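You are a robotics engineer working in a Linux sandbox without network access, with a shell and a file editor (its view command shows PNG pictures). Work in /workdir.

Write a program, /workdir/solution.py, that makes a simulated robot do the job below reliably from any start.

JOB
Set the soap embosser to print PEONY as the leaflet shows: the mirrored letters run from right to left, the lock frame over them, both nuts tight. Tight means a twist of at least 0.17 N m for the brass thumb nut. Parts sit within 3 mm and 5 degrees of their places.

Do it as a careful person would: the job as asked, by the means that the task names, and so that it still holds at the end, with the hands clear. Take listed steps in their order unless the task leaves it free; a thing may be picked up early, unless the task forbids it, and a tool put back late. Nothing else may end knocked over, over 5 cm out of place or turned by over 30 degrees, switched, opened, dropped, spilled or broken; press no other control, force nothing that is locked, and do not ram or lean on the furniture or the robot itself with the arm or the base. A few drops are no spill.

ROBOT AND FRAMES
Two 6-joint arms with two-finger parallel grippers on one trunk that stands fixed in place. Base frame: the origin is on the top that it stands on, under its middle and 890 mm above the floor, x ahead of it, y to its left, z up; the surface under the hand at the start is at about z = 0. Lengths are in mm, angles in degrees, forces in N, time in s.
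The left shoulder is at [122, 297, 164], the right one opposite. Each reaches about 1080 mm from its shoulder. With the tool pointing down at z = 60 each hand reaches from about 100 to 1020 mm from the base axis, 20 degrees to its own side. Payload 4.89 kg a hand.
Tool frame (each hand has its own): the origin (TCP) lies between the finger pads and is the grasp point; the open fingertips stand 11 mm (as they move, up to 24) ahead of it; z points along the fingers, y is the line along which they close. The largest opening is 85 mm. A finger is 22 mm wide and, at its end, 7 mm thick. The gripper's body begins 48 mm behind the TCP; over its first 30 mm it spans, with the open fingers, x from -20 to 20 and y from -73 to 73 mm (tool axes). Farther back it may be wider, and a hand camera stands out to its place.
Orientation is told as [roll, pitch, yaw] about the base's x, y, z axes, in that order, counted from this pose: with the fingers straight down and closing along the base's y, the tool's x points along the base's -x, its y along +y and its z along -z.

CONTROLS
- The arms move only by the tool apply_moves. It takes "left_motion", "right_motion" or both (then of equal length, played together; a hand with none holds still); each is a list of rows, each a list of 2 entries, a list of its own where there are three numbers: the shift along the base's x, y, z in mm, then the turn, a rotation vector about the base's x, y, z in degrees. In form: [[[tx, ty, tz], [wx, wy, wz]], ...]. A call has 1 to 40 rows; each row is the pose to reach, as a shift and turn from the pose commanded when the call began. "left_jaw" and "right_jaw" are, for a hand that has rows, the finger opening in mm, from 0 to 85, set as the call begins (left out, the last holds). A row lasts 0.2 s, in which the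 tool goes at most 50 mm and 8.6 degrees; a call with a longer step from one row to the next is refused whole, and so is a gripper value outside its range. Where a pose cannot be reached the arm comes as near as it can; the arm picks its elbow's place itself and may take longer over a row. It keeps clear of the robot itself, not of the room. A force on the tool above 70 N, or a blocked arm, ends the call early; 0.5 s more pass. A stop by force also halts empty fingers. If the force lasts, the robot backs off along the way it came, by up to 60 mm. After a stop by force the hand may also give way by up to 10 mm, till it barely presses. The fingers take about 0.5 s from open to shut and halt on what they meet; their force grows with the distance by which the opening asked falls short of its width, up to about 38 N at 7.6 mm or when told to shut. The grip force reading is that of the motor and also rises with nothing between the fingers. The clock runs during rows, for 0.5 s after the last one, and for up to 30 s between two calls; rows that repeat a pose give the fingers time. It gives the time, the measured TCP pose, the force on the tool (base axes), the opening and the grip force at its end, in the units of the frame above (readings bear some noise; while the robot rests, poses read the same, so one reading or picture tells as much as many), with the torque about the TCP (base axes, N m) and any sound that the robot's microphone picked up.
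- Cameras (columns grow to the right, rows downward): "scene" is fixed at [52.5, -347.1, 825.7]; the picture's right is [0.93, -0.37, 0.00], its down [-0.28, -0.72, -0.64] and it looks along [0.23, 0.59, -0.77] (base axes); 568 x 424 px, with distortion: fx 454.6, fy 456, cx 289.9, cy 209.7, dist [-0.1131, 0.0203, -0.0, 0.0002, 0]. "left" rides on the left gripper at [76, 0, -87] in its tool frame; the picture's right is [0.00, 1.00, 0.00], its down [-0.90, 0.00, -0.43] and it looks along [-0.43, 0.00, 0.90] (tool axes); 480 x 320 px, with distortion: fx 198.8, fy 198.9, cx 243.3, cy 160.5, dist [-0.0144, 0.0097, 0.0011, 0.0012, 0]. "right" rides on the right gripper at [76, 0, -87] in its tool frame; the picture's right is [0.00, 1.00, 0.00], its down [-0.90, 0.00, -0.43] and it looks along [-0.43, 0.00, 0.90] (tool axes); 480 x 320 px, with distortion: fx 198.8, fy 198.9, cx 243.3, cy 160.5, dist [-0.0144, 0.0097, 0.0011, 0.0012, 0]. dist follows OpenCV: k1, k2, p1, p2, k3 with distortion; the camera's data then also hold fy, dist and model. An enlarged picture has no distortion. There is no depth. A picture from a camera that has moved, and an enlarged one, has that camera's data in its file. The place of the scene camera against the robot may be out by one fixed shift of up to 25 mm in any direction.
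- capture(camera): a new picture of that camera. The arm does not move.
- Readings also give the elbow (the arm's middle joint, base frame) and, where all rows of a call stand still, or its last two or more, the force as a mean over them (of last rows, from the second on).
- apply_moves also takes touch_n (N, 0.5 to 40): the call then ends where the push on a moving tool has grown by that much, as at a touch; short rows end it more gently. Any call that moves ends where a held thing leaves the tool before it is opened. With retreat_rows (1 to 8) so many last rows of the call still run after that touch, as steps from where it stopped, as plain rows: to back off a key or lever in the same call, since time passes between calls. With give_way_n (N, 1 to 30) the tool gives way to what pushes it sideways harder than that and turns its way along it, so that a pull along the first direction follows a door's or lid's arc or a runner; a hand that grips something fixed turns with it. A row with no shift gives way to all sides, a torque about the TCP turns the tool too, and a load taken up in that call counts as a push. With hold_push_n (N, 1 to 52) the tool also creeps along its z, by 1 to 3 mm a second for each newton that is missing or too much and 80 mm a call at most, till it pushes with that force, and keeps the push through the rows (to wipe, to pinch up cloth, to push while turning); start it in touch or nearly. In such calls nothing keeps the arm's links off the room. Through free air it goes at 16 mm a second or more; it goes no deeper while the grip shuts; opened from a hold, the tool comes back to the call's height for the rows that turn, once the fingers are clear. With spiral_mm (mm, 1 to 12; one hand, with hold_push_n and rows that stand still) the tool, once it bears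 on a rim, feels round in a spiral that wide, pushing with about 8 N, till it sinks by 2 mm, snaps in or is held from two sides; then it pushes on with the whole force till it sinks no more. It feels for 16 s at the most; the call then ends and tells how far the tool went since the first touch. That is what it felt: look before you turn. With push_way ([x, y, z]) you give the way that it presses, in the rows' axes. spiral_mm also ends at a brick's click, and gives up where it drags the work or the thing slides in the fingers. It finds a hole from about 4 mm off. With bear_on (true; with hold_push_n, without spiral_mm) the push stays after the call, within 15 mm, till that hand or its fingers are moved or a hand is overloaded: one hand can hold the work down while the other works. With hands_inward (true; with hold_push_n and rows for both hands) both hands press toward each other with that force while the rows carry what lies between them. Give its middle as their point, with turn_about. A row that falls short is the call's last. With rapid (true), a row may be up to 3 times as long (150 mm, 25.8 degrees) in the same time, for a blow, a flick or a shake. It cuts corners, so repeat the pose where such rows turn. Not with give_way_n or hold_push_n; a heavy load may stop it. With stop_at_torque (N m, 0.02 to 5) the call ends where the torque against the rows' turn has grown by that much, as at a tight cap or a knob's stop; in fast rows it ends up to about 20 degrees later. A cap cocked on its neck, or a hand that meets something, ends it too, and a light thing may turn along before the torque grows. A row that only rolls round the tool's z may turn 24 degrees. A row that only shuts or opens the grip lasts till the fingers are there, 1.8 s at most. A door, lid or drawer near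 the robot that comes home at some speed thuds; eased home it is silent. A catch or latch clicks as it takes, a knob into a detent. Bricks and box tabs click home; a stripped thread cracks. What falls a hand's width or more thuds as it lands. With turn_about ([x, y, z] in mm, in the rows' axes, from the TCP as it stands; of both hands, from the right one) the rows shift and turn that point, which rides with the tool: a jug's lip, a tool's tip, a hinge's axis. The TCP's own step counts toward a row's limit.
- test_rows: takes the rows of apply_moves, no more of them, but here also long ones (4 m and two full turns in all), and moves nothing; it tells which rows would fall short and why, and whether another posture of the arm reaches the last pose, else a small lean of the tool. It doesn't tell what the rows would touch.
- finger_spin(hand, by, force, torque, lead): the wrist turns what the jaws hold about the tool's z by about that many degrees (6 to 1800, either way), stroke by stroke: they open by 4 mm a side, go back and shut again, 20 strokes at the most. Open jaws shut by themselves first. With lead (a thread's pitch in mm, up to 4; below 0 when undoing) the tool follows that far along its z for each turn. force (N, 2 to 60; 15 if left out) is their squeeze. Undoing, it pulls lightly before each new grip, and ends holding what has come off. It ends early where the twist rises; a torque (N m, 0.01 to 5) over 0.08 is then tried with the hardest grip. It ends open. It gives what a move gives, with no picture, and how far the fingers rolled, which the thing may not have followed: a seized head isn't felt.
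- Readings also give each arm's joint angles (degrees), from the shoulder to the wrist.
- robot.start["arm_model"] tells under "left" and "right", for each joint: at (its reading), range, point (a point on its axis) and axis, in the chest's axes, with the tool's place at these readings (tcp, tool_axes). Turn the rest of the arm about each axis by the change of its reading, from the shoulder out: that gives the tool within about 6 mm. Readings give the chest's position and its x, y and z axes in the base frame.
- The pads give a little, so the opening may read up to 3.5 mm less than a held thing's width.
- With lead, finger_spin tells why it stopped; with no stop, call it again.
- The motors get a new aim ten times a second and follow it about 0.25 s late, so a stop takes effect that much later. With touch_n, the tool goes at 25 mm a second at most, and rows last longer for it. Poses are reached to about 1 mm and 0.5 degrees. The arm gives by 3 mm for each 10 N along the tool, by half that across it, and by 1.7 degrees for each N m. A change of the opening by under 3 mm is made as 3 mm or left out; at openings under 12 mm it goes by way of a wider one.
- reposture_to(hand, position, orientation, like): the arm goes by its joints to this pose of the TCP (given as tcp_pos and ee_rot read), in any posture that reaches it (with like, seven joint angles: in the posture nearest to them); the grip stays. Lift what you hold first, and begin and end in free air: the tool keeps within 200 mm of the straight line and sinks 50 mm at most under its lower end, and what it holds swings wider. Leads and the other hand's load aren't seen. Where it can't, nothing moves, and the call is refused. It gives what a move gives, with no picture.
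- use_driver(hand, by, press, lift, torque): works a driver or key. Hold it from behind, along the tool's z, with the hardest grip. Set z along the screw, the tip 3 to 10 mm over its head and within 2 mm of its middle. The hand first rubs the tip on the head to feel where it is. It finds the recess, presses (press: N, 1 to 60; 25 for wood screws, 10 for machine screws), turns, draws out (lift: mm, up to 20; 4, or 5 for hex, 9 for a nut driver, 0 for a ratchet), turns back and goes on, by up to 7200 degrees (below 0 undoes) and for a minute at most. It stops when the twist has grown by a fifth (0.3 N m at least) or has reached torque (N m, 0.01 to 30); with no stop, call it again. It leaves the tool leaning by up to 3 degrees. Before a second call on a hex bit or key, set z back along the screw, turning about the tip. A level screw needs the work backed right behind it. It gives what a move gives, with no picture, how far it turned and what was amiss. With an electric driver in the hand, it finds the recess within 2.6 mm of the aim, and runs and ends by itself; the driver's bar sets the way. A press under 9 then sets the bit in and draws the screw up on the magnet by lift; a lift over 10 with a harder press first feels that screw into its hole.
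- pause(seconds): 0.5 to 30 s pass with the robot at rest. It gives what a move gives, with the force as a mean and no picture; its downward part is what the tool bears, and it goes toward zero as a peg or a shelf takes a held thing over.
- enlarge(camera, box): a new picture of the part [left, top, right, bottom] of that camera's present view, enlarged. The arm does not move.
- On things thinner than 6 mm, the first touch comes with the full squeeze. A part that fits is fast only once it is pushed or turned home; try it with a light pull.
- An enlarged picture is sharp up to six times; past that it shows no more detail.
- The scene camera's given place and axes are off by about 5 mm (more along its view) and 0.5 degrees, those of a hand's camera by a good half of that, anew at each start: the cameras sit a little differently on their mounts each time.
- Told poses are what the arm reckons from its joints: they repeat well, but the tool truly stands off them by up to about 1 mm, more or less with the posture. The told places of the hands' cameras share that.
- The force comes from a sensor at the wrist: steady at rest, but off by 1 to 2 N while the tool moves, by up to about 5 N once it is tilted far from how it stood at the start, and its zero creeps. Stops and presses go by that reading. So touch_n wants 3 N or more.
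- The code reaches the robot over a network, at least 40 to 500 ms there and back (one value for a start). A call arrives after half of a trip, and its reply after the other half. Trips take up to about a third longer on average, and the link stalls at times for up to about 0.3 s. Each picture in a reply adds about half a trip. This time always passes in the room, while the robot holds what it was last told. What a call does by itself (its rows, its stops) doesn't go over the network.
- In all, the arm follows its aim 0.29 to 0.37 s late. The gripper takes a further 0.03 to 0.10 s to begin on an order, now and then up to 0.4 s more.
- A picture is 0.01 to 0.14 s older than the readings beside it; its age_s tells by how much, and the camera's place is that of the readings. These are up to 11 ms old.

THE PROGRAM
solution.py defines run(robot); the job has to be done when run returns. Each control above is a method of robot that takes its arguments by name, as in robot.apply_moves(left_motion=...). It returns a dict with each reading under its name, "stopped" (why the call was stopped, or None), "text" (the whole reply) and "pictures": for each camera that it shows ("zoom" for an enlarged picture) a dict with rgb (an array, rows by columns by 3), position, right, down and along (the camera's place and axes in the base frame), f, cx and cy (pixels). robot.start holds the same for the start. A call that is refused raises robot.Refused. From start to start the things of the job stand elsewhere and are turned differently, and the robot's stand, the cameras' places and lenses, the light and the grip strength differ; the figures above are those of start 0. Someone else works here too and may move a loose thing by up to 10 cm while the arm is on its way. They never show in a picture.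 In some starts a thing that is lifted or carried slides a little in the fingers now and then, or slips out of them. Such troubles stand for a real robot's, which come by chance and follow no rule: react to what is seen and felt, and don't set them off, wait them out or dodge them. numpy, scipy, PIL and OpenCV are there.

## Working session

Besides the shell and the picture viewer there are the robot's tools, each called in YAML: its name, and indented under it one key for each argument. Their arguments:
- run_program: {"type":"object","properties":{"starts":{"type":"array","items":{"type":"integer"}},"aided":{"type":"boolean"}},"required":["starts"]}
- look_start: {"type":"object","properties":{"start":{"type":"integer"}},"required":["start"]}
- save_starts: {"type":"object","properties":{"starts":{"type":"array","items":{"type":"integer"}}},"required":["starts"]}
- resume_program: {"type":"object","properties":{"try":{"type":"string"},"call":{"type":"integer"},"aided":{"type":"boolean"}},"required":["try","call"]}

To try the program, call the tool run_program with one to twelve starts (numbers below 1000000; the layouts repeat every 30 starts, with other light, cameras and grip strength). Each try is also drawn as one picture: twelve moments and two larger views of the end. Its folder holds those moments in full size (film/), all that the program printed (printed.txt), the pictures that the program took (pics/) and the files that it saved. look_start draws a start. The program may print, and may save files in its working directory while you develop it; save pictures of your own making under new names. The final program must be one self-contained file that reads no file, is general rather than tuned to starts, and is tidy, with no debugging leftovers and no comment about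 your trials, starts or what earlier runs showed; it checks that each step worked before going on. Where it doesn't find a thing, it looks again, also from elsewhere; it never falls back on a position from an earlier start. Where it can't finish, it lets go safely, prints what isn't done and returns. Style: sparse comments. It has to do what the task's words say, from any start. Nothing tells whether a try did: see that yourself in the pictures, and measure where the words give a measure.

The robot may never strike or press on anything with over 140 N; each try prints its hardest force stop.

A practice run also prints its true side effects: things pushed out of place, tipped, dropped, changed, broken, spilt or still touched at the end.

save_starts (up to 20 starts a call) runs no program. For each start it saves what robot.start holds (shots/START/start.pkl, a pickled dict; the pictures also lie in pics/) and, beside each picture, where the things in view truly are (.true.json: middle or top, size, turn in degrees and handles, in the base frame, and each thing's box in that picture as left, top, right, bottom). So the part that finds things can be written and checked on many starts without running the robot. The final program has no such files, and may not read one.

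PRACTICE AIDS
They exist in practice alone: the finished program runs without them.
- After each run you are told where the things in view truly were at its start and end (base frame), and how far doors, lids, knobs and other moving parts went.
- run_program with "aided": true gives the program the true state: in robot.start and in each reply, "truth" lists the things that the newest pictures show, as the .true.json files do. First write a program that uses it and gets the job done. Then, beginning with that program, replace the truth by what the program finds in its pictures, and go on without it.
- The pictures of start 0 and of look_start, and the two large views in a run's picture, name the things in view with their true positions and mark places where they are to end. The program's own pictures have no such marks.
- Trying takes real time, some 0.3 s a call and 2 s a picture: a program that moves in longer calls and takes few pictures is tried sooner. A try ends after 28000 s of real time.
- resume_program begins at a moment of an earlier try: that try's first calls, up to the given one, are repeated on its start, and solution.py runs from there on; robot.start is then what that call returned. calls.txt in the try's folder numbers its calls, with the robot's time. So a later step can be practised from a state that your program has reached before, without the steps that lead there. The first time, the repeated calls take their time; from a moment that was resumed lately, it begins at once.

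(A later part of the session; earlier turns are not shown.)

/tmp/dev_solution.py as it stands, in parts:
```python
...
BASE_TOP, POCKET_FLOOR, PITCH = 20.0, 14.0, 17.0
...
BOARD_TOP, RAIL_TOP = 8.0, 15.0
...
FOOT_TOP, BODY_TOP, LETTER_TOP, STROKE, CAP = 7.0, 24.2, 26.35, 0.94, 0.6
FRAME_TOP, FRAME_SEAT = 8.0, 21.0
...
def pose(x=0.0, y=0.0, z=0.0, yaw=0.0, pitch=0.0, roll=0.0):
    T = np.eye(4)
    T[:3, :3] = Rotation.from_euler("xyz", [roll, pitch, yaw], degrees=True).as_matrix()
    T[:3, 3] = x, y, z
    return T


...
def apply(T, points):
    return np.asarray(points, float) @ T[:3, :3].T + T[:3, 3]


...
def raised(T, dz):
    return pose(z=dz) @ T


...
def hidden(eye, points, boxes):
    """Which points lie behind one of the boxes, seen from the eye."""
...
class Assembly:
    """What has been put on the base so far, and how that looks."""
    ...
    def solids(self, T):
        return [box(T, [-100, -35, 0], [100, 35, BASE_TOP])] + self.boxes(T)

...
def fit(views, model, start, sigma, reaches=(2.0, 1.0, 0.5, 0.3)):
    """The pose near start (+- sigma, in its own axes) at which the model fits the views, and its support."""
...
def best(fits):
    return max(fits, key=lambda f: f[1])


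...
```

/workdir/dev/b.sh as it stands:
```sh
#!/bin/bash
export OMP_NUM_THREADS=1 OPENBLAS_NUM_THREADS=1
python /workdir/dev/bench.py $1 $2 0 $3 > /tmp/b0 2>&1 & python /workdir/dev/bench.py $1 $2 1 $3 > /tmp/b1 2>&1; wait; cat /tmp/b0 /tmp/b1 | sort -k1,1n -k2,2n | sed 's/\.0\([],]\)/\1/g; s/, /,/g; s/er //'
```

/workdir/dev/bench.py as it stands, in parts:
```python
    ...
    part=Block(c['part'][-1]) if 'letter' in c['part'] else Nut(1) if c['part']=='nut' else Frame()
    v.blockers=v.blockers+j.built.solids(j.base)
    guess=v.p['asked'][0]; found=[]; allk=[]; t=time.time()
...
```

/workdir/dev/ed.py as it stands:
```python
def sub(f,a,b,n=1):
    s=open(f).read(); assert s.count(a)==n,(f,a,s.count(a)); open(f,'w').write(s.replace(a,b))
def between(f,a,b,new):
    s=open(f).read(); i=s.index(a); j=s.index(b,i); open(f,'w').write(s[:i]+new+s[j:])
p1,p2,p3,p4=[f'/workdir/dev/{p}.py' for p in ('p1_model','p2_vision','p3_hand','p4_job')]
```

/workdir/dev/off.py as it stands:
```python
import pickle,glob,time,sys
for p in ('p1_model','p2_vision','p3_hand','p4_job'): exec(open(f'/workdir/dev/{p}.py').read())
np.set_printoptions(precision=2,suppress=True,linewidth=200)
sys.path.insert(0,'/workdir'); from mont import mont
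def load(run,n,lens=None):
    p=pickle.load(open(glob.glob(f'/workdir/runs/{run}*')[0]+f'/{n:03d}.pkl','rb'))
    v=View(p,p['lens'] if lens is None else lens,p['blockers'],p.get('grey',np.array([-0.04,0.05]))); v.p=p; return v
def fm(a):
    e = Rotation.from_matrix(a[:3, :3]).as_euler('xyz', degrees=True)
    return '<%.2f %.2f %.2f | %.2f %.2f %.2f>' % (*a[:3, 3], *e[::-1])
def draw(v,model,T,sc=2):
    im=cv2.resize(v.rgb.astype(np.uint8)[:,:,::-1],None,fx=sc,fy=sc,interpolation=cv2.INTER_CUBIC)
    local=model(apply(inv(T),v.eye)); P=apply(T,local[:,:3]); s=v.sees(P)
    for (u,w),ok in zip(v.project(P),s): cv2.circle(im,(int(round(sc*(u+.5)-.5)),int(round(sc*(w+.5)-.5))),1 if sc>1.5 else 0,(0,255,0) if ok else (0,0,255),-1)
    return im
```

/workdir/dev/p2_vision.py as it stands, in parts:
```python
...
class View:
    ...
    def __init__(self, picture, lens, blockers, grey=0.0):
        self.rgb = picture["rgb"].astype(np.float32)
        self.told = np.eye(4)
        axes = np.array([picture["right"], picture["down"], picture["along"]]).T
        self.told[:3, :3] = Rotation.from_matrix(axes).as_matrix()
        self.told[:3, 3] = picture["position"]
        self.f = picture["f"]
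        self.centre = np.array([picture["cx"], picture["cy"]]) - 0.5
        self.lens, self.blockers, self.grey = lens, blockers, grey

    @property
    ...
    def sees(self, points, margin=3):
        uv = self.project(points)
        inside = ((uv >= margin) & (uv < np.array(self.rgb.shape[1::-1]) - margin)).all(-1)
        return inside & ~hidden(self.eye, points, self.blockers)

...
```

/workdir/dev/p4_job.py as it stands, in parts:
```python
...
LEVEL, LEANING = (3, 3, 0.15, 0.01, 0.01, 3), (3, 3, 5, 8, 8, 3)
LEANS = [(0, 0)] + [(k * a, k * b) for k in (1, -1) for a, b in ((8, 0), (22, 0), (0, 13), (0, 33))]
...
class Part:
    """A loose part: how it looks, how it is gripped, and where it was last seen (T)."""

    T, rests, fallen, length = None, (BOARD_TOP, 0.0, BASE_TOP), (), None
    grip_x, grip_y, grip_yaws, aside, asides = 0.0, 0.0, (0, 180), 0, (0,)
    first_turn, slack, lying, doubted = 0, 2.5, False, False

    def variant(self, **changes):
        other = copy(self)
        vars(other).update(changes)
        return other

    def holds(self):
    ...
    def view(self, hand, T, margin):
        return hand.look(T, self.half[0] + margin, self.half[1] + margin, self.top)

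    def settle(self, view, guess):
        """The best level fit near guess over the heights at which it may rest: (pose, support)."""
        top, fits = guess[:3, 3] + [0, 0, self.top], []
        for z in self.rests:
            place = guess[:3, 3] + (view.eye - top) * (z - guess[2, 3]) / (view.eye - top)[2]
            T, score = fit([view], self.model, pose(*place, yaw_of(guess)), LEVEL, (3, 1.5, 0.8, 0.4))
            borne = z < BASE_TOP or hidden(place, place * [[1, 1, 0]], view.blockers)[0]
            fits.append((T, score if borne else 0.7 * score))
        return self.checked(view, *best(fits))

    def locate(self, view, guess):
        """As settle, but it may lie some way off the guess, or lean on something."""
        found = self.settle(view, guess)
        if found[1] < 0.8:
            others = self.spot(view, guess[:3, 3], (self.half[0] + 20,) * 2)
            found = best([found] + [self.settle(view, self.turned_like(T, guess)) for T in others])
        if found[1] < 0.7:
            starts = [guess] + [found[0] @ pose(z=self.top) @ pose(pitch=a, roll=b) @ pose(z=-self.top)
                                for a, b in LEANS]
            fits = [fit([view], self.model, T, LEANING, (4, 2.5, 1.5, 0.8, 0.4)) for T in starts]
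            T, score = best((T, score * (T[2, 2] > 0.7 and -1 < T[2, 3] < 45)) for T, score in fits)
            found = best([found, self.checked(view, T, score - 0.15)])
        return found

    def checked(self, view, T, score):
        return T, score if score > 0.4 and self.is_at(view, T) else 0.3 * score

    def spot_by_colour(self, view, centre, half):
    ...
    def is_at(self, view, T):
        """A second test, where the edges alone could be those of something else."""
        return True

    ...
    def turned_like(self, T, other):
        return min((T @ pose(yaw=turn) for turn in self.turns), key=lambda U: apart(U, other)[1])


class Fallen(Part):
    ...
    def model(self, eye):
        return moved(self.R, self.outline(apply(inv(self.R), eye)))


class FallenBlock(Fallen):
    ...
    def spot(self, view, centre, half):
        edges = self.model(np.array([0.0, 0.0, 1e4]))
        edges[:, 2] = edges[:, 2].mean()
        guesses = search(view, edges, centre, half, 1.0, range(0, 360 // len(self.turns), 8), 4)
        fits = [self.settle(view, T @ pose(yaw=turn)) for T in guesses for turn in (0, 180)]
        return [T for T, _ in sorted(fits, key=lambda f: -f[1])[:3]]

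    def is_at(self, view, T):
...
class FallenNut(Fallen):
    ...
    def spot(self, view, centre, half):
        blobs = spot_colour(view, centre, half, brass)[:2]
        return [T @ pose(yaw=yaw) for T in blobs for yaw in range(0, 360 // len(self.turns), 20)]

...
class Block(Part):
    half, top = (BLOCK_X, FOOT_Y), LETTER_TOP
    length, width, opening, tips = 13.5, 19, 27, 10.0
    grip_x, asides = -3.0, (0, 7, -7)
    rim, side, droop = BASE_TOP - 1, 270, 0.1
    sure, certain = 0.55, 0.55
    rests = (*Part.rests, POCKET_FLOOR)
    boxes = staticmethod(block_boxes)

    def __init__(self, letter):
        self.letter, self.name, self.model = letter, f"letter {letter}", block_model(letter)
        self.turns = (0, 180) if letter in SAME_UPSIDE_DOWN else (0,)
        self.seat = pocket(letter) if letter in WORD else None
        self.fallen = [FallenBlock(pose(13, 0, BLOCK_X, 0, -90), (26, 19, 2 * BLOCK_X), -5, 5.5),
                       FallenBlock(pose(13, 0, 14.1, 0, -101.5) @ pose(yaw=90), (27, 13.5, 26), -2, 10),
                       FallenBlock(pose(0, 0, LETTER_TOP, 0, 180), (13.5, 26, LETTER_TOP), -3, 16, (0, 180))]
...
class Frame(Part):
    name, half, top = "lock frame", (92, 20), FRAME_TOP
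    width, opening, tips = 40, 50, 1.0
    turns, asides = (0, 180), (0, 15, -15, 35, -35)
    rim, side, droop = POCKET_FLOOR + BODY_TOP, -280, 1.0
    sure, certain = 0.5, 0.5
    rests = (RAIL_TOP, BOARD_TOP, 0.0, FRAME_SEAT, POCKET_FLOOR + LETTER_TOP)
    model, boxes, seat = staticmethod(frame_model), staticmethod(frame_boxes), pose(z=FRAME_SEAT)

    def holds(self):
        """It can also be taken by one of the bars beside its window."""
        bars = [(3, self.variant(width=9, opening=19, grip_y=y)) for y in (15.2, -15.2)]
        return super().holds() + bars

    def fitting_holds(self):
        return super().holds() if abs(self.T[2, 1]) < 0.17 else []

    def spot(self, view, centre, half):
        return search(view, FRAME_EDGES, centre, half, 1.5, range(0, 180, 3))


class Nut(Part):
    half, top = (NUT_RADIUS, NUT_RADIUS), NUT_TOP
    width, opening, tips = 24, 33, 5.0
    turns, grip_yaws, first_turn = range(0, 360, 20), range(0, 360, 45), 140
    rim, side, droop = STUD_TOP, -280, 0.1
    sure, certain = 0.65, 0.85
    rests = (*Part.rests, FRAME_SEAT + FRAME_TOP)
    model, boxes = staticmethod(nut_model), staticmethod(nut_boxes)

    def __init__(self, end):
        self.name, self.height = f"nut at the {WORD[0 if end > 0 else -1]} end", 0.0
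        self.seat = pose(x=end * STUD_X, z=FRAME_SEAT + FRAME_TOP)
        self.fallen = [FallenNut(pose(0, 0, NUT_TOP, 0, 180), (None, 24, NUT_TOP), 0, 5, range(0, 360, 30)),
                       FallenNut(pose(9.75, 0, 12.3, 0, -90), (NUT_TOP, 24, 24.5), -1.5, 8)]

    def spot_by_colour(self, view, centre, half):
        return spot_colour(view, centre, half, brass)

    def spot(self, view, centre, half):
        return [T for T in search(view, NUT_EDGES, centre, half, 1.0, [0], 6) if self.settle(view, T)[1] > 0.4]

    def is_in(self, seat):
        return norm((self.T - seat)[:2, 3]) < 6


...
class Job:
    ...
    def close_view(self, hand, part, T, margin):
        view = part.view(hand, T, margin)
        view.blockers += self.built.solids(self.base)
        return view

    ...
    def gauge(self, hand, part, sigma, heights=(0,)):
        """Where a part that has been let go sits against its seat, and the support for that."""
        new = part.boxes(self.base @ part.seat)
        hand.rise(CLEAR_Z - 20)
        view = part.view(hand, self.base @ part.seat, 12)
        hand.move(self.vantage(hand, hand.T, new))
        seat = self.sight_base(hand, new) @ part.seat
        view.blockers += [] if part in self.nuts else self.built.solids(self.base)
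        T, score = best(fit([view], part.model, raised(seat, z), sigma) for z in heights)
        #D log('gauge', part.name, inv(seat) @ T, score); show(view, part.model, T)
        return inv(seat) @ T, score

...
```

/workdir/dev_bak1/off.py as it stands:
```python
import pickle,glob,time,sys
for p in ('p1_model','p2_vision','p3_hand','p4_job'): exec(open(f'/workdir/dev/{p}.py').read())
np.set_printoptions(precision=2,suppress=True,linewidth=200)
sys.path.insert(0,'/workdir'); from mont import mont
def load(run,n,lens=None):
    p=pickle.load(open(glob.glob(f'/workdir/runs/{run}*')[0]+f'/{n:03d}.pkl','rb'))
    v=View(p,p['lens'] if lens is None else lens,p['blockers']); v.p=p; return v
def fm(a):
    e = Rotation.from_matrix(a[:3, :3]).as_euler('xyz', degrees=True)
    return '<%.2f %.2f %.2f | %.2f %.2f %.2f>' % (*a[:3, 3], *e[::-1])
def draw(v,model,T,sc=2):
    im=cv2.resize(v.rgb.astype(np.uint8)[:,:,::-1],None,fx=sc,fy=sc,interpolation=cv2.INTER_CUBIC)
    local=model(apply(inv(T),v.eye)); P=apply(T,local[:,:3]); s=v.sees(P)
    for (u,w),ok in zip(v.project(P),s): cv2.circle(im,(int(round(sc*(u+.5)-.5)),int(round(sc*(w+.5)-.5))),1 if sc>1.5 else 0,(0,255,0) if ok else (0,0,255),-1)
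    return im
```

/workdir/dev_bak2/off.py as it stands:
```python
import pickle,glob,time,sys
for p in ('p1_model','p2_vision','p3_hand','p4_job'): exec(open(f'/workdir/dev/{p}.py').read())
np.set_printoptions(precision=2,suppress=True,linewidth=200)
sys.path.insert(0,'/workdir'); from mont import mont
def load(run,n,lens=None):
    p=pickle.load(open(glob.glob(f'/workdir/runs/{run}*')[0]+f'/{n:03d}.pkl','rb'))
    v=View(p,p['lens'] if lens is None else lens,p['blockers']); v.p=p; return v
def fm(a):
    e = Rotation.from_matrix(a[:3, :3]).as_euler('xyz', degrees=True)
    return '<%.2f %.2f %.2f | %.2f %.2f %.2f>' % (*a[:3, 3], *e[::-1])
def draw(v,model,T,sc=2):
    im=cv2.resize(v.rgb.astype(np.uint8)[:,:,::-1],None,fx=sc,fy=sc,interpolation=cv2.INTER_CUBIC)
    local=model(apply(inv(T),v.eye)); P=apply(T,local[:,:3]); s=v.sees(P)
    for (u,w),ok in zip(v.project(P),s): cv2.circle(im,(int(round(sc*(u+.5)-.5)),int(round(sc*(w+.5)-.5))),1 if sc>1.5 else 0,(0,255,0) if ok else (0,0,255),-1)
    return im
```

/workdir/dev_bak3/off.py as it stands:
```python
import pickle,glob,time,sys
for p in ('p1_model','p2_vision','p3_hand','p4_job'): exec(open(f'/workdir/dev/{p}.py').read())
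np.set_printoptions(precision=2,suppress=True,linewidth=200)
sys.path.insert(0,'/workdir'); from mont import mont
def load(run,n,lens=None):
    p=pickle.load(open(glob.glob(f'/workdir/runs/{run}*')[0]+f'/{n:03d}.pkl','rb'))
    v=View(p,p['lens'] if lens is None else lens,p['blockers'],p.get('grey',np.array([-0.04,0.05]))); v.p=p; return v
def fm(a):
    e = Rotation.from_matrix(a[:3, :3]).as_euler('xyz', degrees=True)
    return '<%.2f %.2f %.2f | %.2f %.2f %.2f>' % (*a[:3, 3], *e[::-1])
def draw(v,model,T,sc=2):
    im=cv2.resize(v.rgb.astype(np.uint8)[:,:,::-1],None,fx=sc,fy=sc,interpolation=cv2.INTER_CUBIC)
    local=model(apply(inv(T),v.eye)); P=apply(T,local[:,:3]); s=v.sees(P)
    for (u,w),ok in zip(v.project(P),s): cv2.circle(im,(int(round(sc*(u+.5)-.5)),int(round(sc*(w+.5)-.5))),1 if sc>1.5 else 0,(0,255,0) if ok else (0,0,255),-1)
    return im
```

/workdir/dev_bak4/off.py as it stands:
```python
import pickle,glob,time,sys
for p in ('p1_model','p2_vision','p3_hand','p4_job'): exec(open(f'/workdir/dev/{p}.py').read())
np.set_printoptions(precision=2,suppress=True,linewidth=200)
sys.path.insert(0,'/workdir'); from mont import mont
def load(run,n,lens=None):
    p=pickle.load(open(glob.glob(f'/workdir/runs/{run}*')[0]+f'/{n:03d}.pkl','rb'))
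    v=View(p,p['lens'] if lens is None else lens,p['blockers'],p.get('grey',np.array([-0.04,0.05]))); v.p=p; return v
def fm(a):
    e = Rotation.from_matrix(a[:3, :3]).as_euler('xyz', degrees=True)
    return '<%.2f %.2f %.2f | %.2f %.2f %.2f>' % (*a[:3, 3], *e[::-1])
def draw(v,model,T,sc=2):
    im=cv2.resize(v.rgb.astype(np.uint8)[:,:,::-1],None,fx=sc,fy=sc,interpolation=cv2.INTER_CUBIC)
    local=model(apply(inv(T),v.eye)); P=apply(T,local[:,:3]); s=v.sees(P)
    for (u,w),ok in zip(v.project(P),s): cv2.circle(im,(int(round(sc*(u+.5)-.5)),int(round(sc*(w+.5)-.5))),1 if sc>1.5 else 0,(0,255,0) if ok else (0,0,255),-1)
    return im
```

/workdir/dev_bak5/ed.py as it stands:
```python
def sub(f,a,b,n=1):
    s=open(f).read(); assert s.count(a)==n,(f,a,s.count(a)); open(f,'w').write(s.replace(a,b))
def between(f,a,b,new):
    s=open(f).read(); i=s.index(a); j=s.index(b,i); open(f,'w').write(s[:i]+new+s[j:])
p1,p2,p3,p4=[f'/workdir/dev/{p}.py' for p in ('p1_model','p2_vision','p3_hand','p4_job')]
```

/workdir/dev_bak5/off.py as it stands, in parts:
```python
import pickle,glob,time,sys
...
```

```bash
cd /workdir; cat > /tmp/e.py <<'EOF'
exec(open('/workdir/dev/ed.py').read())
sub(p4,"found = best([found, self.checked(view, T, score - 0.15)])","found = best([found, self.checked(view, T, score - 0.15), self.settle(view, T)])")
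EOF
python /tmp/e.py; (time dev/b.sh 039 let | grep -v "tilt 90 err \[-\?[0-2],-\?[0-2],0\]"; dev/b.sh 039 locnut) 2>&1 | tail -120
```

```text
8 22 i r P (90,[20,34]) [0.08,0.88,0.26,0.27] kind 1 tilt 90 err [-1,2,-12]
8 43 i r E (77,[8,27]) [0.11,0.9,0.55,0.2] kind 1 tilt 90 err [-3,-1,-10]
8 71 i r E (77,[8,27]) [0.06,0.79,0.48,0.22] kind 1 tilt 75 err [-1,-3,-3]
8 84 i r E (77,[8,27]) [0.02,0.82,0.16,0.2] kind 1 tilt 74 err [-2,0,-1]
8 293 i r O (90,[20,34]) [0.16,0.21,0.27,0.27] NONE
8 306 i r O (77,[8,27]) [0.13,0.75,0.51,0.45] kind 1 tilt 90 err [-2,-2,-2]
8 319 i r O (90,[20,34]) [0.1,0.27,0.23,0.52] NONE
8 349 i r N (90,[0,14]) [0.09,0.63,0.46,0.12] kind 1 tilt 89 err [5,1,13]
8 352 i r N (77,[8,27]) [0.06,0.8,0.49,0.55] kind 1 tilt 90 err [-3,-1,-2]
8 354 h r N (77,[8,27]) [0.08,0.85,0.5,0.58] kind 1 tilt 90 err [-2,-1,-2]
8 360 i r N (90,[0,14]) [0.09,0.27,0.14,0.21] NONE
8 402 i r N (90,[0,14]) [0.06,0.55,0.12,0.51] NONE
10 22 i r P (90,[0,14]) [0.06,0.48,0.41,0.12] NONE
10 51 i r P (90,[0,14]) [0.04,0.76,0.46,0.13] kind 1 tilt 92 err [4,5,15]
10 237 i r E (90,[0,14]) [0.04,0.2,0.1,0.11] NONE
10 305 i r Y (64,[0,23]) [0.11,0.76,0.11,0.14] kind 1 tilt 90 err [-1,1,-5]
10 307 h r Y (64,[0,23]) [0.12,0.74,0.51,0.53] kind 1 tilt 90 err [0,0,-5]
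10 312 i r Y (64,[0,23]) [0.1,0.59,0.44,0.15] NONE
10 338 i r Y (64,[0,23]) [0.1,0.85,0.49,0.6] kind 1 tilt 90 err [-1,-1,-5]
10 349 i r Y (64,[0,23]) [0.11,0.53,0.42,0.11] NONE
10 428 i r Y (64,[0,23]) [0.09,0.84,0.18,0.51] kind 1 tilt 90 err [-1,0,-5]
15 29 i r P (90,[0,14]) [0.09,0.78,0.44,0.47] kind 1 tilt 90 err [4,-2,11]
15 31 h r P (90,[0,14]) [0.1,0.6,0.51,0.6] kind 3 tilt 180 err [4,-14,14]
19 300 i r N (90,[8,22]) [0.06,0.4,0.54,0.6] NONE
19 319 i r N (90,[0,14]) [0.07,0.74,0.44,0.48] kind 1 tilt 92 err [4,0,8]
19 343 i r Y (90,[8,22]) [0.08,0.76,0.1,0.09] kind 1 tilt 90 err [0,3,0]
29 75 i r N (90,[8,22]) [0.03,0.82,0.11,0.41] kind 1 tilt 76 err [-3,5,-8]
29 109 i r N (90,[8,22]) [0.07,0.93,0.11,0.09] kind 1 tilt 90 err [-2,1,-8]

real	2m31.007s
user	4m49.088s
sys	0m0.264s
5 332 i nut (180,[0,15]) [0.69,0.79,0.43] kind 1 tilt 180 err [0,-1,-1]
5 334 h nut (180,[0,15]) [0.55,0.61,0.52] kind 1 tilt 180 err [0,-1,0]
5 356 i nut (55,[22,54]) [0.09,0.1,0.1] NONE
5 363 i nut (55,[22,54]) [0.08,0.07,0.4] NONE
5 385 i nut (55,[22,54]) [0.47,0.09,0.43] NONE
10 529 i ame (13,[8,25]) [0.79] kind 0 tilt 12 err [0,0,-2]
10 530 h ame (13,[8,25]) [0.82] kind 0 tilt 12 err [-1,1,0]
15 169 i ame (30,[8,35]) [0.81] kind 0 tilt 29 err [1,-1,1]
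15 181 i ame (30,[8,35]) [0.1] NONE
15 219 i ame (30,[8,35]) [0.57] kind 0 tilt 29 err [0,-2,3]
15 231 i ame (30,[8,35]) [0.79] kind 0 tilt 29 err [1,-1,0]
15 262 i ame (30,[8,35]) [0.07] NONE
15 506 i nut (20,[13,39]) [0.56,0.07,0.07] NONE
15 510 i nut (13,[6,28]) [0.11,0.07,0.46] NONE
15 519 i nut (13,[6,28]) [0.48,0.07,0.1] NONE
15 536 i nut (20,[13,39]) [0.04,0.07,0.09] NONE
15 538 h nut (20,[13,39]) [0.76,0.07,0.11] kind 0 tilt 18 err [1,-3,-1]
15 546 i nut (25,[4,31]) [0.1,0.06,0.12] NONE
15 560 i nut (25,[4,31]) [0.11,0.09,0.43] NONE
15 645 i nut (25,[4,31]) [0.1,0.08,0.49] NONE
19 363 i ame (28,[8,34]) [0.5] kind 0 tilt 25 err [0,1,-1]
19 364 h ame (28,[8,34]) [0.68] kind 0 tilt 26 err [0,1,0]
19 369 i ame (28,[8,34]) [0.5] NONE
19 382 i ame (28,[8,34]) [0.54] kind 0 tilt 27 err [1,2,1]
19 447 i ame (28,[8,34]) [0.55] kind 0 tilt 26 err [1,1,1]
19 540 i nut (90,[-4,29]) [0.06,0.09,0.75] kind 2 tilt 90 err [3,0,7]
19 542 h nut (90,[-4,29]) [0.45,0.42,0.87] kind 2 tilt 90 err [0,0,-1]
19 543 h nut (90,[-4,29]) [0.12,0.12,0.85] kind 2 tilt 90 err [0,0,-1]
19 553 i nut (180,[0,15]) [0.64,0.63,0.44] kind 1 tilt 180 err [6,-1,7]
19 555 h nut (180,[0,15]) [0.65,0.71,0.52] kind 1 tilt 180 err [1,0,-1]
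19 560 i nut (90,[4,37]) [0.1,0.47,0.74] kind 2 tilt 90 err [-2,0,-9]
19 562 h nut (90,[4,37]) [0.4,0.09,0.68] kind 2 tilt 90 err [0,0,-1]
19 572 i nut (12,[6,27]) [0.61,0.11,0.09] NONE
19 587 i nut (12,[6,27]) [0.59,0.11,0.11] NONE
29 146 i ame (42,[20,53]) [0.43] NONE
29 159 i ame (42,[20,53]) [0.06] NONE
29 173 i ame (42,[20,53]) [0.66] kind 0 tilt 0 err [9,67,-24]
29 195 i ame (42,[20,53]) [0.08] NONE
29 208 i ame (42,[20,53]) [0.07] NONE
```

```bash
cd /workdir; (time dev/b.sh 039 neg 160) 2>&1 | tail -60
```

```text
15 249 i ame None [0.73] kind 0 tilt 0 err [-14,12,-14] embossbase
15 412 i ame None [0.73] kind 0 tilt 29 err [1,-1,1] lock frame
29 179 i ame None [0.67] kind 0 tilt 0 err [-20,6,-23] lettn block

real	3m57.830s
user	7m33.802s
sys	0m0.232s
```

```bash
cd /workdir; cat > /tmp/e.py <<'EOF'
exec(open('/workdir/dev/ed.py').read())
sub(p2,"        self.lens, self.blockers, self.grey = lens, blockers, grey\n","        self.lens, self.blockers, self.solids, self.grey = lens, blockers, [], grey\n")
sub(p2,"hidden(self.eye, points, self.blockers)","hidden(self.eye, points, self.blockers + self.solids)")
sub(p4,"        view.blockers += self.built.solids(self.base)\n","        view.solids = self.built.solids(self.base)\n")
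sub(p4,"view.blockers += [] if part in self.nuts else self.built.solids(self.base)","view.solids = [] if part in self.nuts else self.built.solids(self.base)")
sub(p4,"    T, rests, fallen, length = None, (BOARD_TOP, 0.0, BASE_TOP), (), None\n","    T, fallen, length = None, (), None\n    rests, rests_on_base = (BOARD_TOP, 0.0), (BASE_TOP,)\n")
sub(p4,"    rests = (*Part.rests, POCKET_FLOOR)\n","    rests_on_base = (BASE_TOP, POCKET_FLOOR)\n")
sub(p4,"    rests = (RAIL_TOP, BOARD_TOP, 0.0, FRAME_SEAT, POCKET_FLOOR + LETTER_TOP)\n","    rests, rests_on_base = (RAIL_TOP, BOARD_TOP, 0.0), (FRAME_SEAT, POCKET_FLOOR + LETTER_TOP)\n")
sub(p4,"    rests = (*Part.rests, FRAME_SEAT + FRAME_TOP)\n","    rests_on_base = (BASE_TOP, FRAME_SEAT + FRAME_TOP)\n")
sub(p4,"for z in self.rests:","for z in self.rests + self.rests_on_base:")
sub(p4,'''            borne = z < BASE_TOP or hidden(place, place * [[1, 1, 0]], view.blockers)[0]
            fits.append((T, score if borne else 0.7 * score))
''','''            over_base = hidden(place + [0, 0, 1], place * [[1, 1, 0]], view.solids)[0]
            fits.append((T, score if over_base == (z in self.rests_on_base) else 0.7 * score))
''')
sub(p4,'''        return T, score if score > 0.4 and self.is_at(view, T) else 0.3 * score
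''','''        covered = hidden(view.eye, apply(T, self.model(apply(inv(T), view.eye))[:, :3]), view.solids).mean()
        return T, score if score > 0.4 and covered < 0.5 and self.is_at(view, T) else 0.3 * score
''')
sub('/workdir/dev/bench.py',"v.blockers=v.blockers+j.built.solids(j.base)","v.solids=j.built.solids(j.base)")
EOF
python /tmp/e.py; cat dev/ms.py dev/p5_debug.py; python dev/ms.py 4 0.68 039_start29:146,159,173,179,195,208 039_start15:249,169,181,506,536,546
```

```text
# usage: ms.py cols scale run:n,n,n run:n ...
import sys,pickle,glob,cv2,numpy as np,os
sys.path.insert(0,'/workdir')
from mont import mont
cols,sc=int(sys.argv[1]),float(sys.argv[2]); ims=[]
for a in sys.argv[3:]:
    r,ns=a.split(':')
    for n in map(int,ns.split(',')):
        p=pickle.load(open(f'/workdir/runs/{r}/{n:03d}.pkl','rb')); im=cv2.resize(p['rgb'][:,:,::-1],None,fx=sc,fy=sc,interpolation=cv2.INTER_AREA).copy()
        if 'marks' in p:
            for (u,w),ok in zip(*p['marks']):
                u,w=int(round((u+.5)*sc-.5)),int(round((w+.5)*sc-.5))
                if 0<=u<im.shape[1] and 0<=w<im.shape[0]: im[w,u]=(0,255,0) if ok else (0,0,255)
        cv2.putText(im,r.split('start')[1]+':'+str(n),(3,14),0,0.5,(0,255,255),1); ims.append(im)
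mont(ims,cols,'/workdir/pics/m.png',1)


# ---- development only
import pickle, time, traceback
np.set_printoptions(precision=2, suppress=True, linewidth=200)
_log = open('log.txt', 'w'); _n = [0]; _calls = [0]; _t = [0]; _truth = {}
def _fmt(a):
    if isinstance(a, np.ndarray) and a.shape == (4, 4):
        e = Rotation.from_matrix(a[:3, :3]).as_euler('xyz', degrees=True)
        return '<%.2f %.2f %.2f | %.2f %.2f %.2f>' % (*a[:3, 3], *e[::-1])
    if isinstance(a, (float, np.floating)): return '%.2f' % a
    return str(a)
def log(*a): print('[%d %.0fs p%d]' % (_calls[0], _t[0], _n[0]), *map(_fmt, a), file=_log, flush=True)
def show(v, model, T):
    local = model(apply(inv(T), v.eye)); P = apply(T, local[:, :3])
    v.rec['marks'] = (v.project(P), v.sees(P)); v.rec['fit'] = T; v.rec['blockers'] = v.blockers
    pickle.dump(v.rec, open('%03d.pkl' % v.rec['n'], 'wb'))
def state(j): log('STATE', dict(grey=[h.grey.round(3).tolist() for h in j.hands], lens=[h.lens.round(3).tolist() for h in j.hands], axis=[h.axis.round(1).tolist() for h in j.hands], parked=[h.parked for h in j.hands], hand=j.hands.index(j.hand), base=[*j.base[:2, 3].round(2).tolist(), 0, round(float(yaw_of(j.base)), 2)]))
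def resumed(robot, S, letters=WORD, framed=False, nuts=0):
    class R:
        def __getattr__(s, k): return getattr(robot, k)
    r = R(); r.start = dict(robot.start)
    pics = {}
    for side in ('right', 'left'):
        rep = robot.capture(camera=side); pics[side] = rep['pictures'][side]; r.start.update(rep)
    r.start.update(robot.pause(seconds=0.5))
    r.start['pictures'] = pics; r.start['chest position'] = [0, 0, 0]
    r.start['arm_model'] = {side: {'point': [[*a, 0]]} for side, a in zip(('right', 'left'), S['axis'])}
    j = Job(r)
    for h, l, p in zip(j.hands, S['lens'], S['parked']): h.lens, h.parked, h.calibrated = np.array(l), p, True
    for h, g in zip(j.hands, S.get('grey', [[-0.04, 0.04]] * 2)): h.grey = np.array(g)
    j.hand = j.hands[S['hand']]; j.base = pose(*S['base']); j.built.letters = list(letters); j.built.frame = pose(z=FRAME_SEAT) if framed else None; j.built.nuts = j.nuts[:nuts]
    return j
_look = Hand.look
def _look2(self, *a, **k):
    v = _look(self, *a, **k); _n[0] += 1
    v.rec = dict(self.readings['pictures']['zoom'], n=_n[0], hand=self.side, T=self.T, gap=self.gap, lens=self.lens, grey=self.grey, blockers=v.blockers,
                 held=self.held if self.part else None, truth=self.readings.get('truth'), asked=a)
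    pickle.dump(v.rec, open('%03d.pkl' % _n[0], 'wb'))
    if self.part and v.rec['truth']:
        for t in v.rec['truth']:
            if ('block' in t['name'] or 'nut' in t['name'] or t['name'] == 'lock frame') and norm(np.array(t['centre']) - self.place[:3]) < 42:
                log('   truth in hand', t['name'], apply(inv(self.T), t['centre']).round(1), 'yaw', round(wrap(t['yaw'] - self.place[3], 180)), 'tilt', t.get('tilt'))
    return v
Hand.look = _look2
_call = Hand.call
def _call2(self, control, **k):
    r = _call(self, control, **k); _calls[0] += 1; _t[0] = r.get('t', _t[0])
    if r.get('stopped') and 'as much as was asked' not in r['stopped'] and 'it sank' not in r['stopped']: log('STOPPED', control, r['stopped'], self.T, self.gap)
    for line_ in r['text'].split('\n'):
        if 'sound' in line_.lower() or 'heard' in line_.lower(): log('SOUND', line_)
    return r
Hand.call = _call2
_trouble = Trouble.__init__
def _trouble2(self, *a):
    _trouble(self, *a); log('TROUBLE', *a)
Trouble.__init__ = _trouble2
_run = run
def run(robot):
    try: _run(robot)
    except Exception:
        log(traceback.format_exc()); print(traceback.format_exc()[-600:])
    log('end, cpu', time.process_time())
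```

View /workdir/pics/m.png

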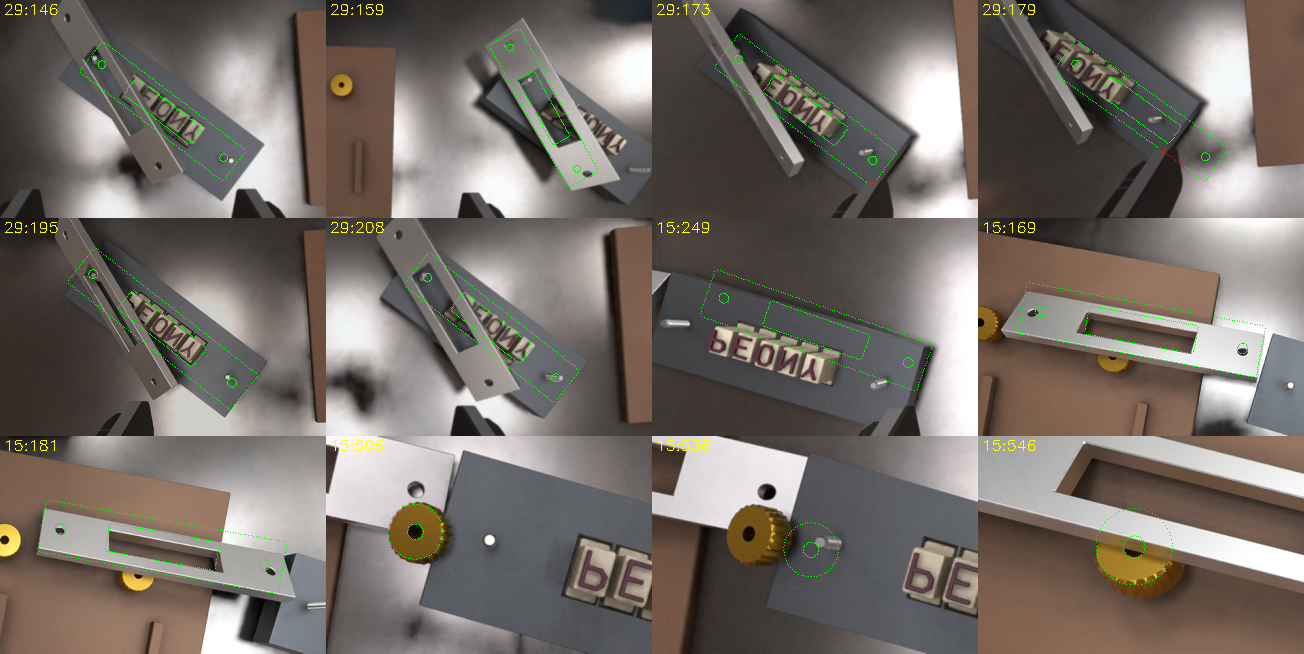

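```bash
cd /workdir; cat > /tmp/e.py <<'EOF'
exec(open('/workdir/dev/ed.py').read())
sub(p4,'''            starts = [guess] + [found[0] @ pose(z=self.top) @ pose(pitch=a, roll=b) @ pose(z=-self.top)
                                for a, b in LEANS]
''','''            starts = [guess] + [self.leaning(view, found[0], *lean) for lean in LEANS]
''')
sub(p4,'''    def locate(self, view, guess):
''','''    def leaning(self, view, T, pitch, roll):
        """The level pose T tipped up, with its top still on the same line of sight."""
        top = raised(T, self.top)
        ray = view.eye - top[:3, 3]
        rise = abs(np.sin(np.radians([pitch, roll]))) @ self.half
        return pose(*ray * rise / ray[2]) @ top @ pose(pitch=pitch, roll=roll) @ pose(z=-self.top)

    def locate(self, view, guess):
''')
EOF
python /tmp/e.py; (time dev/b.sh 039 let | grep -v "tilt 90 err \[-\?[0-2],-\?[0-2],0\]"; dev/b.sh 039 locnut) 2>&1 | tail -120
```

```text
8 43 i r E (77,[8,27]) [0.12,0.9,0.44,0.15] kind 1 tilt 90 err [-3,-1,-10]
8 71 i r E (77,[8,27]) [0.05,0.78,0.58,0.22] kind 1 tilt 75 err [-1,-2,-2]
8 84 i r E (77,[8,27]) [0.04,0.82,0.17,0.2] kind 1 tilt 74 err [-2,0,0]
8 293 i r O (90,[20,34]) [0.16,0.21,0.26,0.19] NONE
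8 306 i r O (77,[8,27]) [0.13,0.75,0.48,0.45] kind 1 tilt 90 err [-2,-2,-2]
8 319 i r O (90,[20,34]) [0.11,0.27,0.2,0.19] NONE
8 349 i r N (90,[0,14]) [0.09,0.67,0.46,0.12] kind 1 tilt 88 err [6,1,13]
8 352 i r N (77,[8,27]) [0.06,0.8,0.49,0.53] kind 1 tilt 90 err [-3,-1,-2]
8 354 h r N (77,[8,27]) [0.08,0.85,0.5,0.58] kind 1 tilt 90 err [-2,-1,-2]
8 360 i r N (90,[0,14]) [0.09,0.27,0.14,0.21] NONE
8 402 i r N (90,[0,14]) [0.06,0.55,0.44,0.51] NONE
10 22 i r P (90,[0,14]) [0.03,0.46,0.52,0.12] NONE
10 51 i r P (90,[0,14]) [0.04,0.76,0.46,0.13] kind 1 tilt 92 err [4,5,15]
10 237 i r E (90,[0,14]) [0.04,0.21,0.1,0.11] NONE
10 305 i r Y (64,[0,23]) [0.1,0.76,0.11,0.14] kind 1 tilt 90 err [-1,1,-5]
10 307 h r Y (64,[0,23]) [0.12,0.74,0.51,0.53] kind 1 tilt 90 err [0,0,-5]
10 312 i r Y (64,[0,23]) [0.1,0.59,0.43,0.15] NONE
10 338 i r Y (64,[0,23]) [0.1,0.85,0.48,0.6] kind 1 tilt 90 err [-1,-1,-5]
10 349 i r Y (64,[0,23]) [0.11,0.53,0.42,0.11] NONE
10 428 i r Y (64,[0,23]) [0.09,0.84,0.18,0.51] kind 1 tilt 90 err [-1,0,-5]
15 29 i r P (90,[0,14]) [0.12,0.78,0.46,0.47] kind 1 tilt 90 err [5,-2,12]
15 31 h r P (90,[0,14]) [0.09,0.6,0.5,0.13] NONE
19 300 i r N (90,[8,22]) [0.06,0.4,0.15,0.6] NONE
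19 319 i r N (90,[0,14]) [0.07,0.74,0.46,0.48] kind 1 tilt 91 err [5,0,9]
19 343 i r Y (90,[8,22]) [0.07,0.76,0.11,0.09] kind 1 tilt 90 err [0,3,0]
29 75 i r N (90,[8,22]) [0.03,0.81,0.11,0.12] kind 1 tilt 77 err [-2,4,-6]
29 109 i r N (90,[8,22]) [0.06,0.93,0.1,0.12] kind 1 tilt 90 err [-2,1,-8]

real	2m33.690s
user	5m0.934s
sys	0m0.154s
5 332 i nut (180,[0,15]) [0.69,0.79,0.43] kind 1 tilt 180 err [0,-1,-1]
5 334 h nut (180,[0,15]) [0.55,0.6,0.52] NONE
5 356 i nut (55,[22,54]) [0.1,0.1,0.09] NONE
5 363 i nut (55,[22,54]) [0.08,0.07,0.4] NONE
5 385 i nut (55,[22,54]) [0.47,0.1,0.43] NONE
10 529 i ame (13,[8,25]) [0.79] kind 0 tilt 12 err [0,0,-1]
10 530 h ame (13,[8,25]) [0.82] kind 0 tilt 12 err [-1,1,0]
15 169 i ame (30,[8,35]) [0.12] NONE
15 181 i ame (30,[8,35]) [0.1] NONE
15 219 i ame (30,[8,35]) [0.57] kind 0 tilt 29 err [0,-2,3]
15 231 i ame (30,[8,35]) [0.79] kind 0 tilt 29 err [1,-1,0]
15 262 i ame (30,[8,35]) [0.07] NONE
15 506 i nut (20,[13,39]) [0.56,0.08,0.07] NONE
15 510 i nut (13,[6,28]) [0.11,0.07,0.48] NONE
15 519 i nut (13,[6,28]) [0.48,0.07,0.1] NONE
15 536 i nut (20,[13,39]) [0.05,0.06,0.09] NONE
15 538 h nut (20,[13,39]) [0.76,0.08,0.1] kind 0 tilt 19 err [1,-2,-1]
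15 546 i nut (25,[4,31]) [0.1,0.06,0.12] NONE
15 560 i nut (25,[4,31]) [0.11,0.09,0.43] NONE
15 645 i nut (25,[4,31]) [0.1,0.08,0.49] NONE
19 363 i ame (28,[8,34]) [0.5] kind 0 tilt 25 err [0,1,-1]
19 364 h ame (28,[8,34]) [0.68] kind 0 tilt 26 err [0,1,0]
19 369 i ame (28,[8,34]) [0.49] NONE
19 382 i ame (28,[8,34]) [0.56] kind 0 tilt 27 err [1,2,2]
19 447 i ame (28,[8,34]) [0.55] kind 0 tilt 27 err [1,1,1]
19 540 i nut (90,[-4,29]) [0.07,0.1,0.75] kind 2 tilt 90 err [3,0,7]
19 542 h nut (90,[-4,29]) [0.45,0.42,0.87] kind 2 tilt 90 err [0,0,-1]
19 543 h nut (90,[-4,29]) [0.12,0.11,0.85] kind 2 tilt 90 err [0,0,-1]
19 553 i nut (180,[0,15]) [0.64,0.63,0.45] kind 1 tilt 180 err [6,-1,7]
19 555 h nut (180,[0,15]) [0.61,0.71,0.52] kind 1 tilt 180 err [1,0,-1]
19 560 i nut (90,[4,37]) [0.09,0.47,0.74] kind 2 tilt 90 err [-2,0,-9]
19 562 h nut (90,[4,37]) [0.41,0.43,0.68] kind 2 tilt 90 err [0,0,-1]
19 572 i nut (12,[6,27]) [0.62,0.11,0.09] NONE
19 587 i nut (12,[6,27]) [0.59,0.11,0.11] NONE
29 146 i ame (42,[20,53]) [0.44] NONE
29 159 i ame (42,[20,53]) [0.06] NONE
29 173 i ame (42,[20,53]) [0.15] NONE
29 195 i ame (42,[20,53]) [0.08] NONE
29 208 i ame (42,[20,53]) [0.43] NONE
```

```bash
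cd /workdir; cat > /tmp/t.py <<'EOF'
exec(open('/workdir/dev/off.py').read())
C=pickle.load(open('/workdir/dev/bench_039.pkl','rb'))
C=[c for c in C if c['true'] is not None and c['part'][:3] in sys.argv[1]]
for c in C:
    if c['true']['tilt']>60: continue
    v=load(c['run'],c['n']); b=Assembly(); b.letters=c['letters']; v.solids=b.solids(pose(*c['base']))
    part=Frame() if 'loc' in c['part'] else Nut(1); guess=v.p['asked'][0]; out=[]
    lev=part.settle(v,guess)
    sp=[part.settle(v,part.turned_like(T,guess)) for T in part.spot(v,guess[:3,3],(part.half[0]+20,)*2)]
    f0=best([lev]+sp)[0]
    for name,seeds,reach,sig in (('now',[f0],(4,2.5,1.5,.8,.4),LEANING),('wide',[f0],(7,5,4,2.5,1.5,.8,.4),(4,4,8,10,10,3)),('all',[lev[0]]+[s[0] for s in sp],(4,2.5,1.5,.8,.4),LEANING),('allwide',[lev[0]]+[s[0] for s in sp],(7,5,4,2.5,1.5,.8,.4),(4,4,8,10,10,3))):
        T,s=best(fit([v],part.model,part.leaning(v,S,*l),sig,reach) for S in seeds for l in LEANS)
        T2,s2=fit([v],part.model,T,sig,(2.5,1.5,.8,.4))
        out.append(f"{name} {s:.2f}/{s2:.2f} t{np.degrees(np.arccos(T2[2,2])):.0f} e{norm(apply(T2,[0,0,part.top/2])-c['true']['centre']):.0f}")
    print(c['run'][9:],c['n'],c['true']['tilt'],'guess err',(guess[:3,3]-c['true']['centre']).round(),' | '.join(out),flush=True)
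EOF
export OMP_NUM_THREADS=1; python /tmp/t.py loc > /tmp/a & python /tmp/t.py nut > /tmp/b; wait; cat /tmp/a /tmp/b
```

```text
10 529 13 guess err [ 1.  0. -2.] now 0.94/0.95 t12 e2 | wide 0.95/0.95 t12 e2 | all 0.94/0.95 t12 e2 | allwide 0.95/0.95 t12 e2
10 530 13 guess err [-1. -0. -5.] now 0.97/0.97 t13 e1 | wide 0.97/0.97 t13 e1 | all 0.97/0.97 t13 e1 | allwide 0.97/0.97 t13 e1
15 169 30 guess err [-4.  0. -6.] now 0.53/0.92 t29 e2 | wide 0.92/0.92 t29 e2 | all 0.53/0.92 t29 e2 | allwide 0.92/0.92 t29 e2
15 181 30 guess err [-4. -2. -6.] now 0.25/0.29 t7 e64 | wide 0.27/0.27 t12 e69 | all 0.62/0.63 t29 e2 | allwide 0.63/0.63 t29 e2
15 219 30 guess err [-4. -3. -6.] now 0.21/0.21 t2 e56 | wide 0.21/0.21 t2 e57 | all 0.72/0.72 t29 e4 | allwide 0.72/0.72 t29 e4
15 231 30 guess err [-4. -0. -6.] now 0.28/0.28 t8 e60 | wide 0.28/0.28 t8 e60 | all 0.95/0.95 t29 e2 | allwide 0.95/0.95 t29 e2
15 262 30 guess err [ -6. -61.  -6.] now 0.23/0.23 t4 e55 | wide 0.20/0.20 t8 e54 | all 0.41/0.45 t32 e8 | allwide 0.51/0.52 t33 e28
19 363 28 guess err [ 0.  2. -6.] now 0.65/0.65 t25 e2 | wide 0.65/0.65 t25 e2 | all 0.65/0.65 t25 e2 | allwide 0.65/0.65 t25 e2
19 364 28 guess err [-1.  1. -5.] now 0.83/0.82 t27 e1 | wide 0.82/0.82 t27 e1 | all 0.83/0.82 t27 e1 | allwide 0.82/0.82 t27 e1
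19 369 28 guess err [ 0.  2. -6.] now 0.64/0.64 t25 e2 | wide 0.64/0.64 t25 e2 | all 0.64/0.64 t25 e2 | allwide 0.64/0.64 t25 e2
19 382 28 guess err [ 0.  1. -6.] now 0.71/0.71 t27 e3 | wide 0.70/0.70 t27 e2 | all 0.71/0.71 t27 e3 | allwide 0.70/0.70 t27 e2
19 447 28 guess err [ 2.  0. -6.] now 0.70/0.70 t26 e2 | wide 0.70/0.70 t26 e2 | all 0.70/0.70 t26 e2 | allwide 0.70/0.70 t26 e2
29 146 42 guess err [ 16.  45. -15.] now 0.59/0.59 t31 e3 | wide 0.59/0.59 t31 e4 | all 0.59/0.59 t31 e3 | allwide 0.59/0.59 t31 e4
29 159 42 guess err [ -2.   7. -21.] now 0.32/0.32 t16 e47 | wide 0.35/0.36 t38 e45 | all 0.74/0.58 t39 e2 | allwide 0.72/0.58 t39 e2
29 173 42 guess err [ 25.  48. -21.] now 0.67/0.67 t1 e72 | wide 0.44/0.36 t5 e71 | all 0.67/0.67 t1 e72 | allwide 0.44/0.36 t5 e71
29 195 42 guess err [ 16.  45. -15.] now 0.34/0.39 t39 e54 | wide 0.35/0.35 t31 e54 | all 0.38/0.75 t43 e2 | allwide 0.75/0.75 t43 e2
29 208 42 guess err [ 16.  45. -15.] now 0.58/0.58 t39 e2 | wide 0.58/0.58 t39 e2 | all 0.58/0.58 t39 e2 | allwide 0.58/0.58 t39 e2
15 506 20 guess err [ 5. 26.  3.] now 0.61/0.63 t14 e10 | wide 0.63/0.70 t18 e15 | all 0.61/0.63 t14 e10 | allwide 0.63/0.70 t18 e15
15 510 13 guess err [ 0. -3. -9.] now 0.53/0.53 t13 e3 | wide 0.48/0.53 t13 e3 | all 0.53/0.53 t13 e3 | allwide 0.48/0.53 t13 e3
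15 519 13 guess err [ 0.  1. -9.] now 0.55/0.55 t12 e1 | wide 0.54/0.56 t12 e2 | all 0.55/0.55 t12 e1 | allwide 0.55/0.49 t47 e6
15 536 20 guess err [ 5. 26.  3.] now 0.18/0.19 t19 e23 | wide 0.33/0.46 t72 e19 | all 0.18/0.19 t19 e23 | allwide 0.33/0.46 t72 e19
15 538 20 guess err [ 1.  3. -1.] now 0.91/0.91 t19 e2 | wide 0.91/0.91 t19 e2 | all 0.91/0.91 t19 e2 | allwide 0.91/0.91 t19 e2
15 546 25 guess err [ -2.  -2. -10.] now 0.42/0.41 t18 e3 | wide 0.43/0.43 t19 e4 | all 0.42/0.41 t18 e3 | allwide 0.43/0.43 t19 e4
15 560 25 guess err [ -2.  -1. -10.] now 0.44/0.43 t36 e8 | wide 0.42/0.43 t36 e8 | all 0.44/0.43 t36 e8 | allwide 0.42/0.43 t36 e8
15 645 25 guess err [ -2.   0. -10.] now 0.37/0.34 t12 e4 | wide 0.37/0.35 t14 e7 | all 0.37/0.34 t12 e4 | allwide 0.37/0.35 t14 e7
19 572 12 guess err [ 1.  2. -9.] now 0.77/0.73 t9 e2 | wide 0.76/0.76 t12 e1 | all 0.77/0.73 t9 e2 | allwide 0.76/0.76 t12 e1
19 587 12 guess err [ 1.  2. -9.] now 0.74/0.74 t11 e2 | wide 0.74/0.74 t11 e2 | all 0.74/0.74 t11 e2 | allwide 0.74/0.74 t11 e2
5 356 55 guess err [ -2.  -7. -30.] now 0.49/0.41 t46 e20 | wide 0.47/0.48 t56 e21 | all 0.49/0.41 t46 e20 | allwide 0.47/0.48 t56 e21
5 363 55 guess err [ -3.   7. -30.] now 0.39/0.41 t28 e25 | wide 0.45/0.42 t32 e29 | all 0.39/0.41 t28 e25 | allwide 0.45/0.42 t32 e29
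5 385 55 guess err [ -3.  -2. -30.] now 0.47/0.42 t8 e15 | wide 0.45/0.45 t56 e25 | all 0.47/0.42 t8 e15 | allwide 0.45/0.45 t56 e25
```

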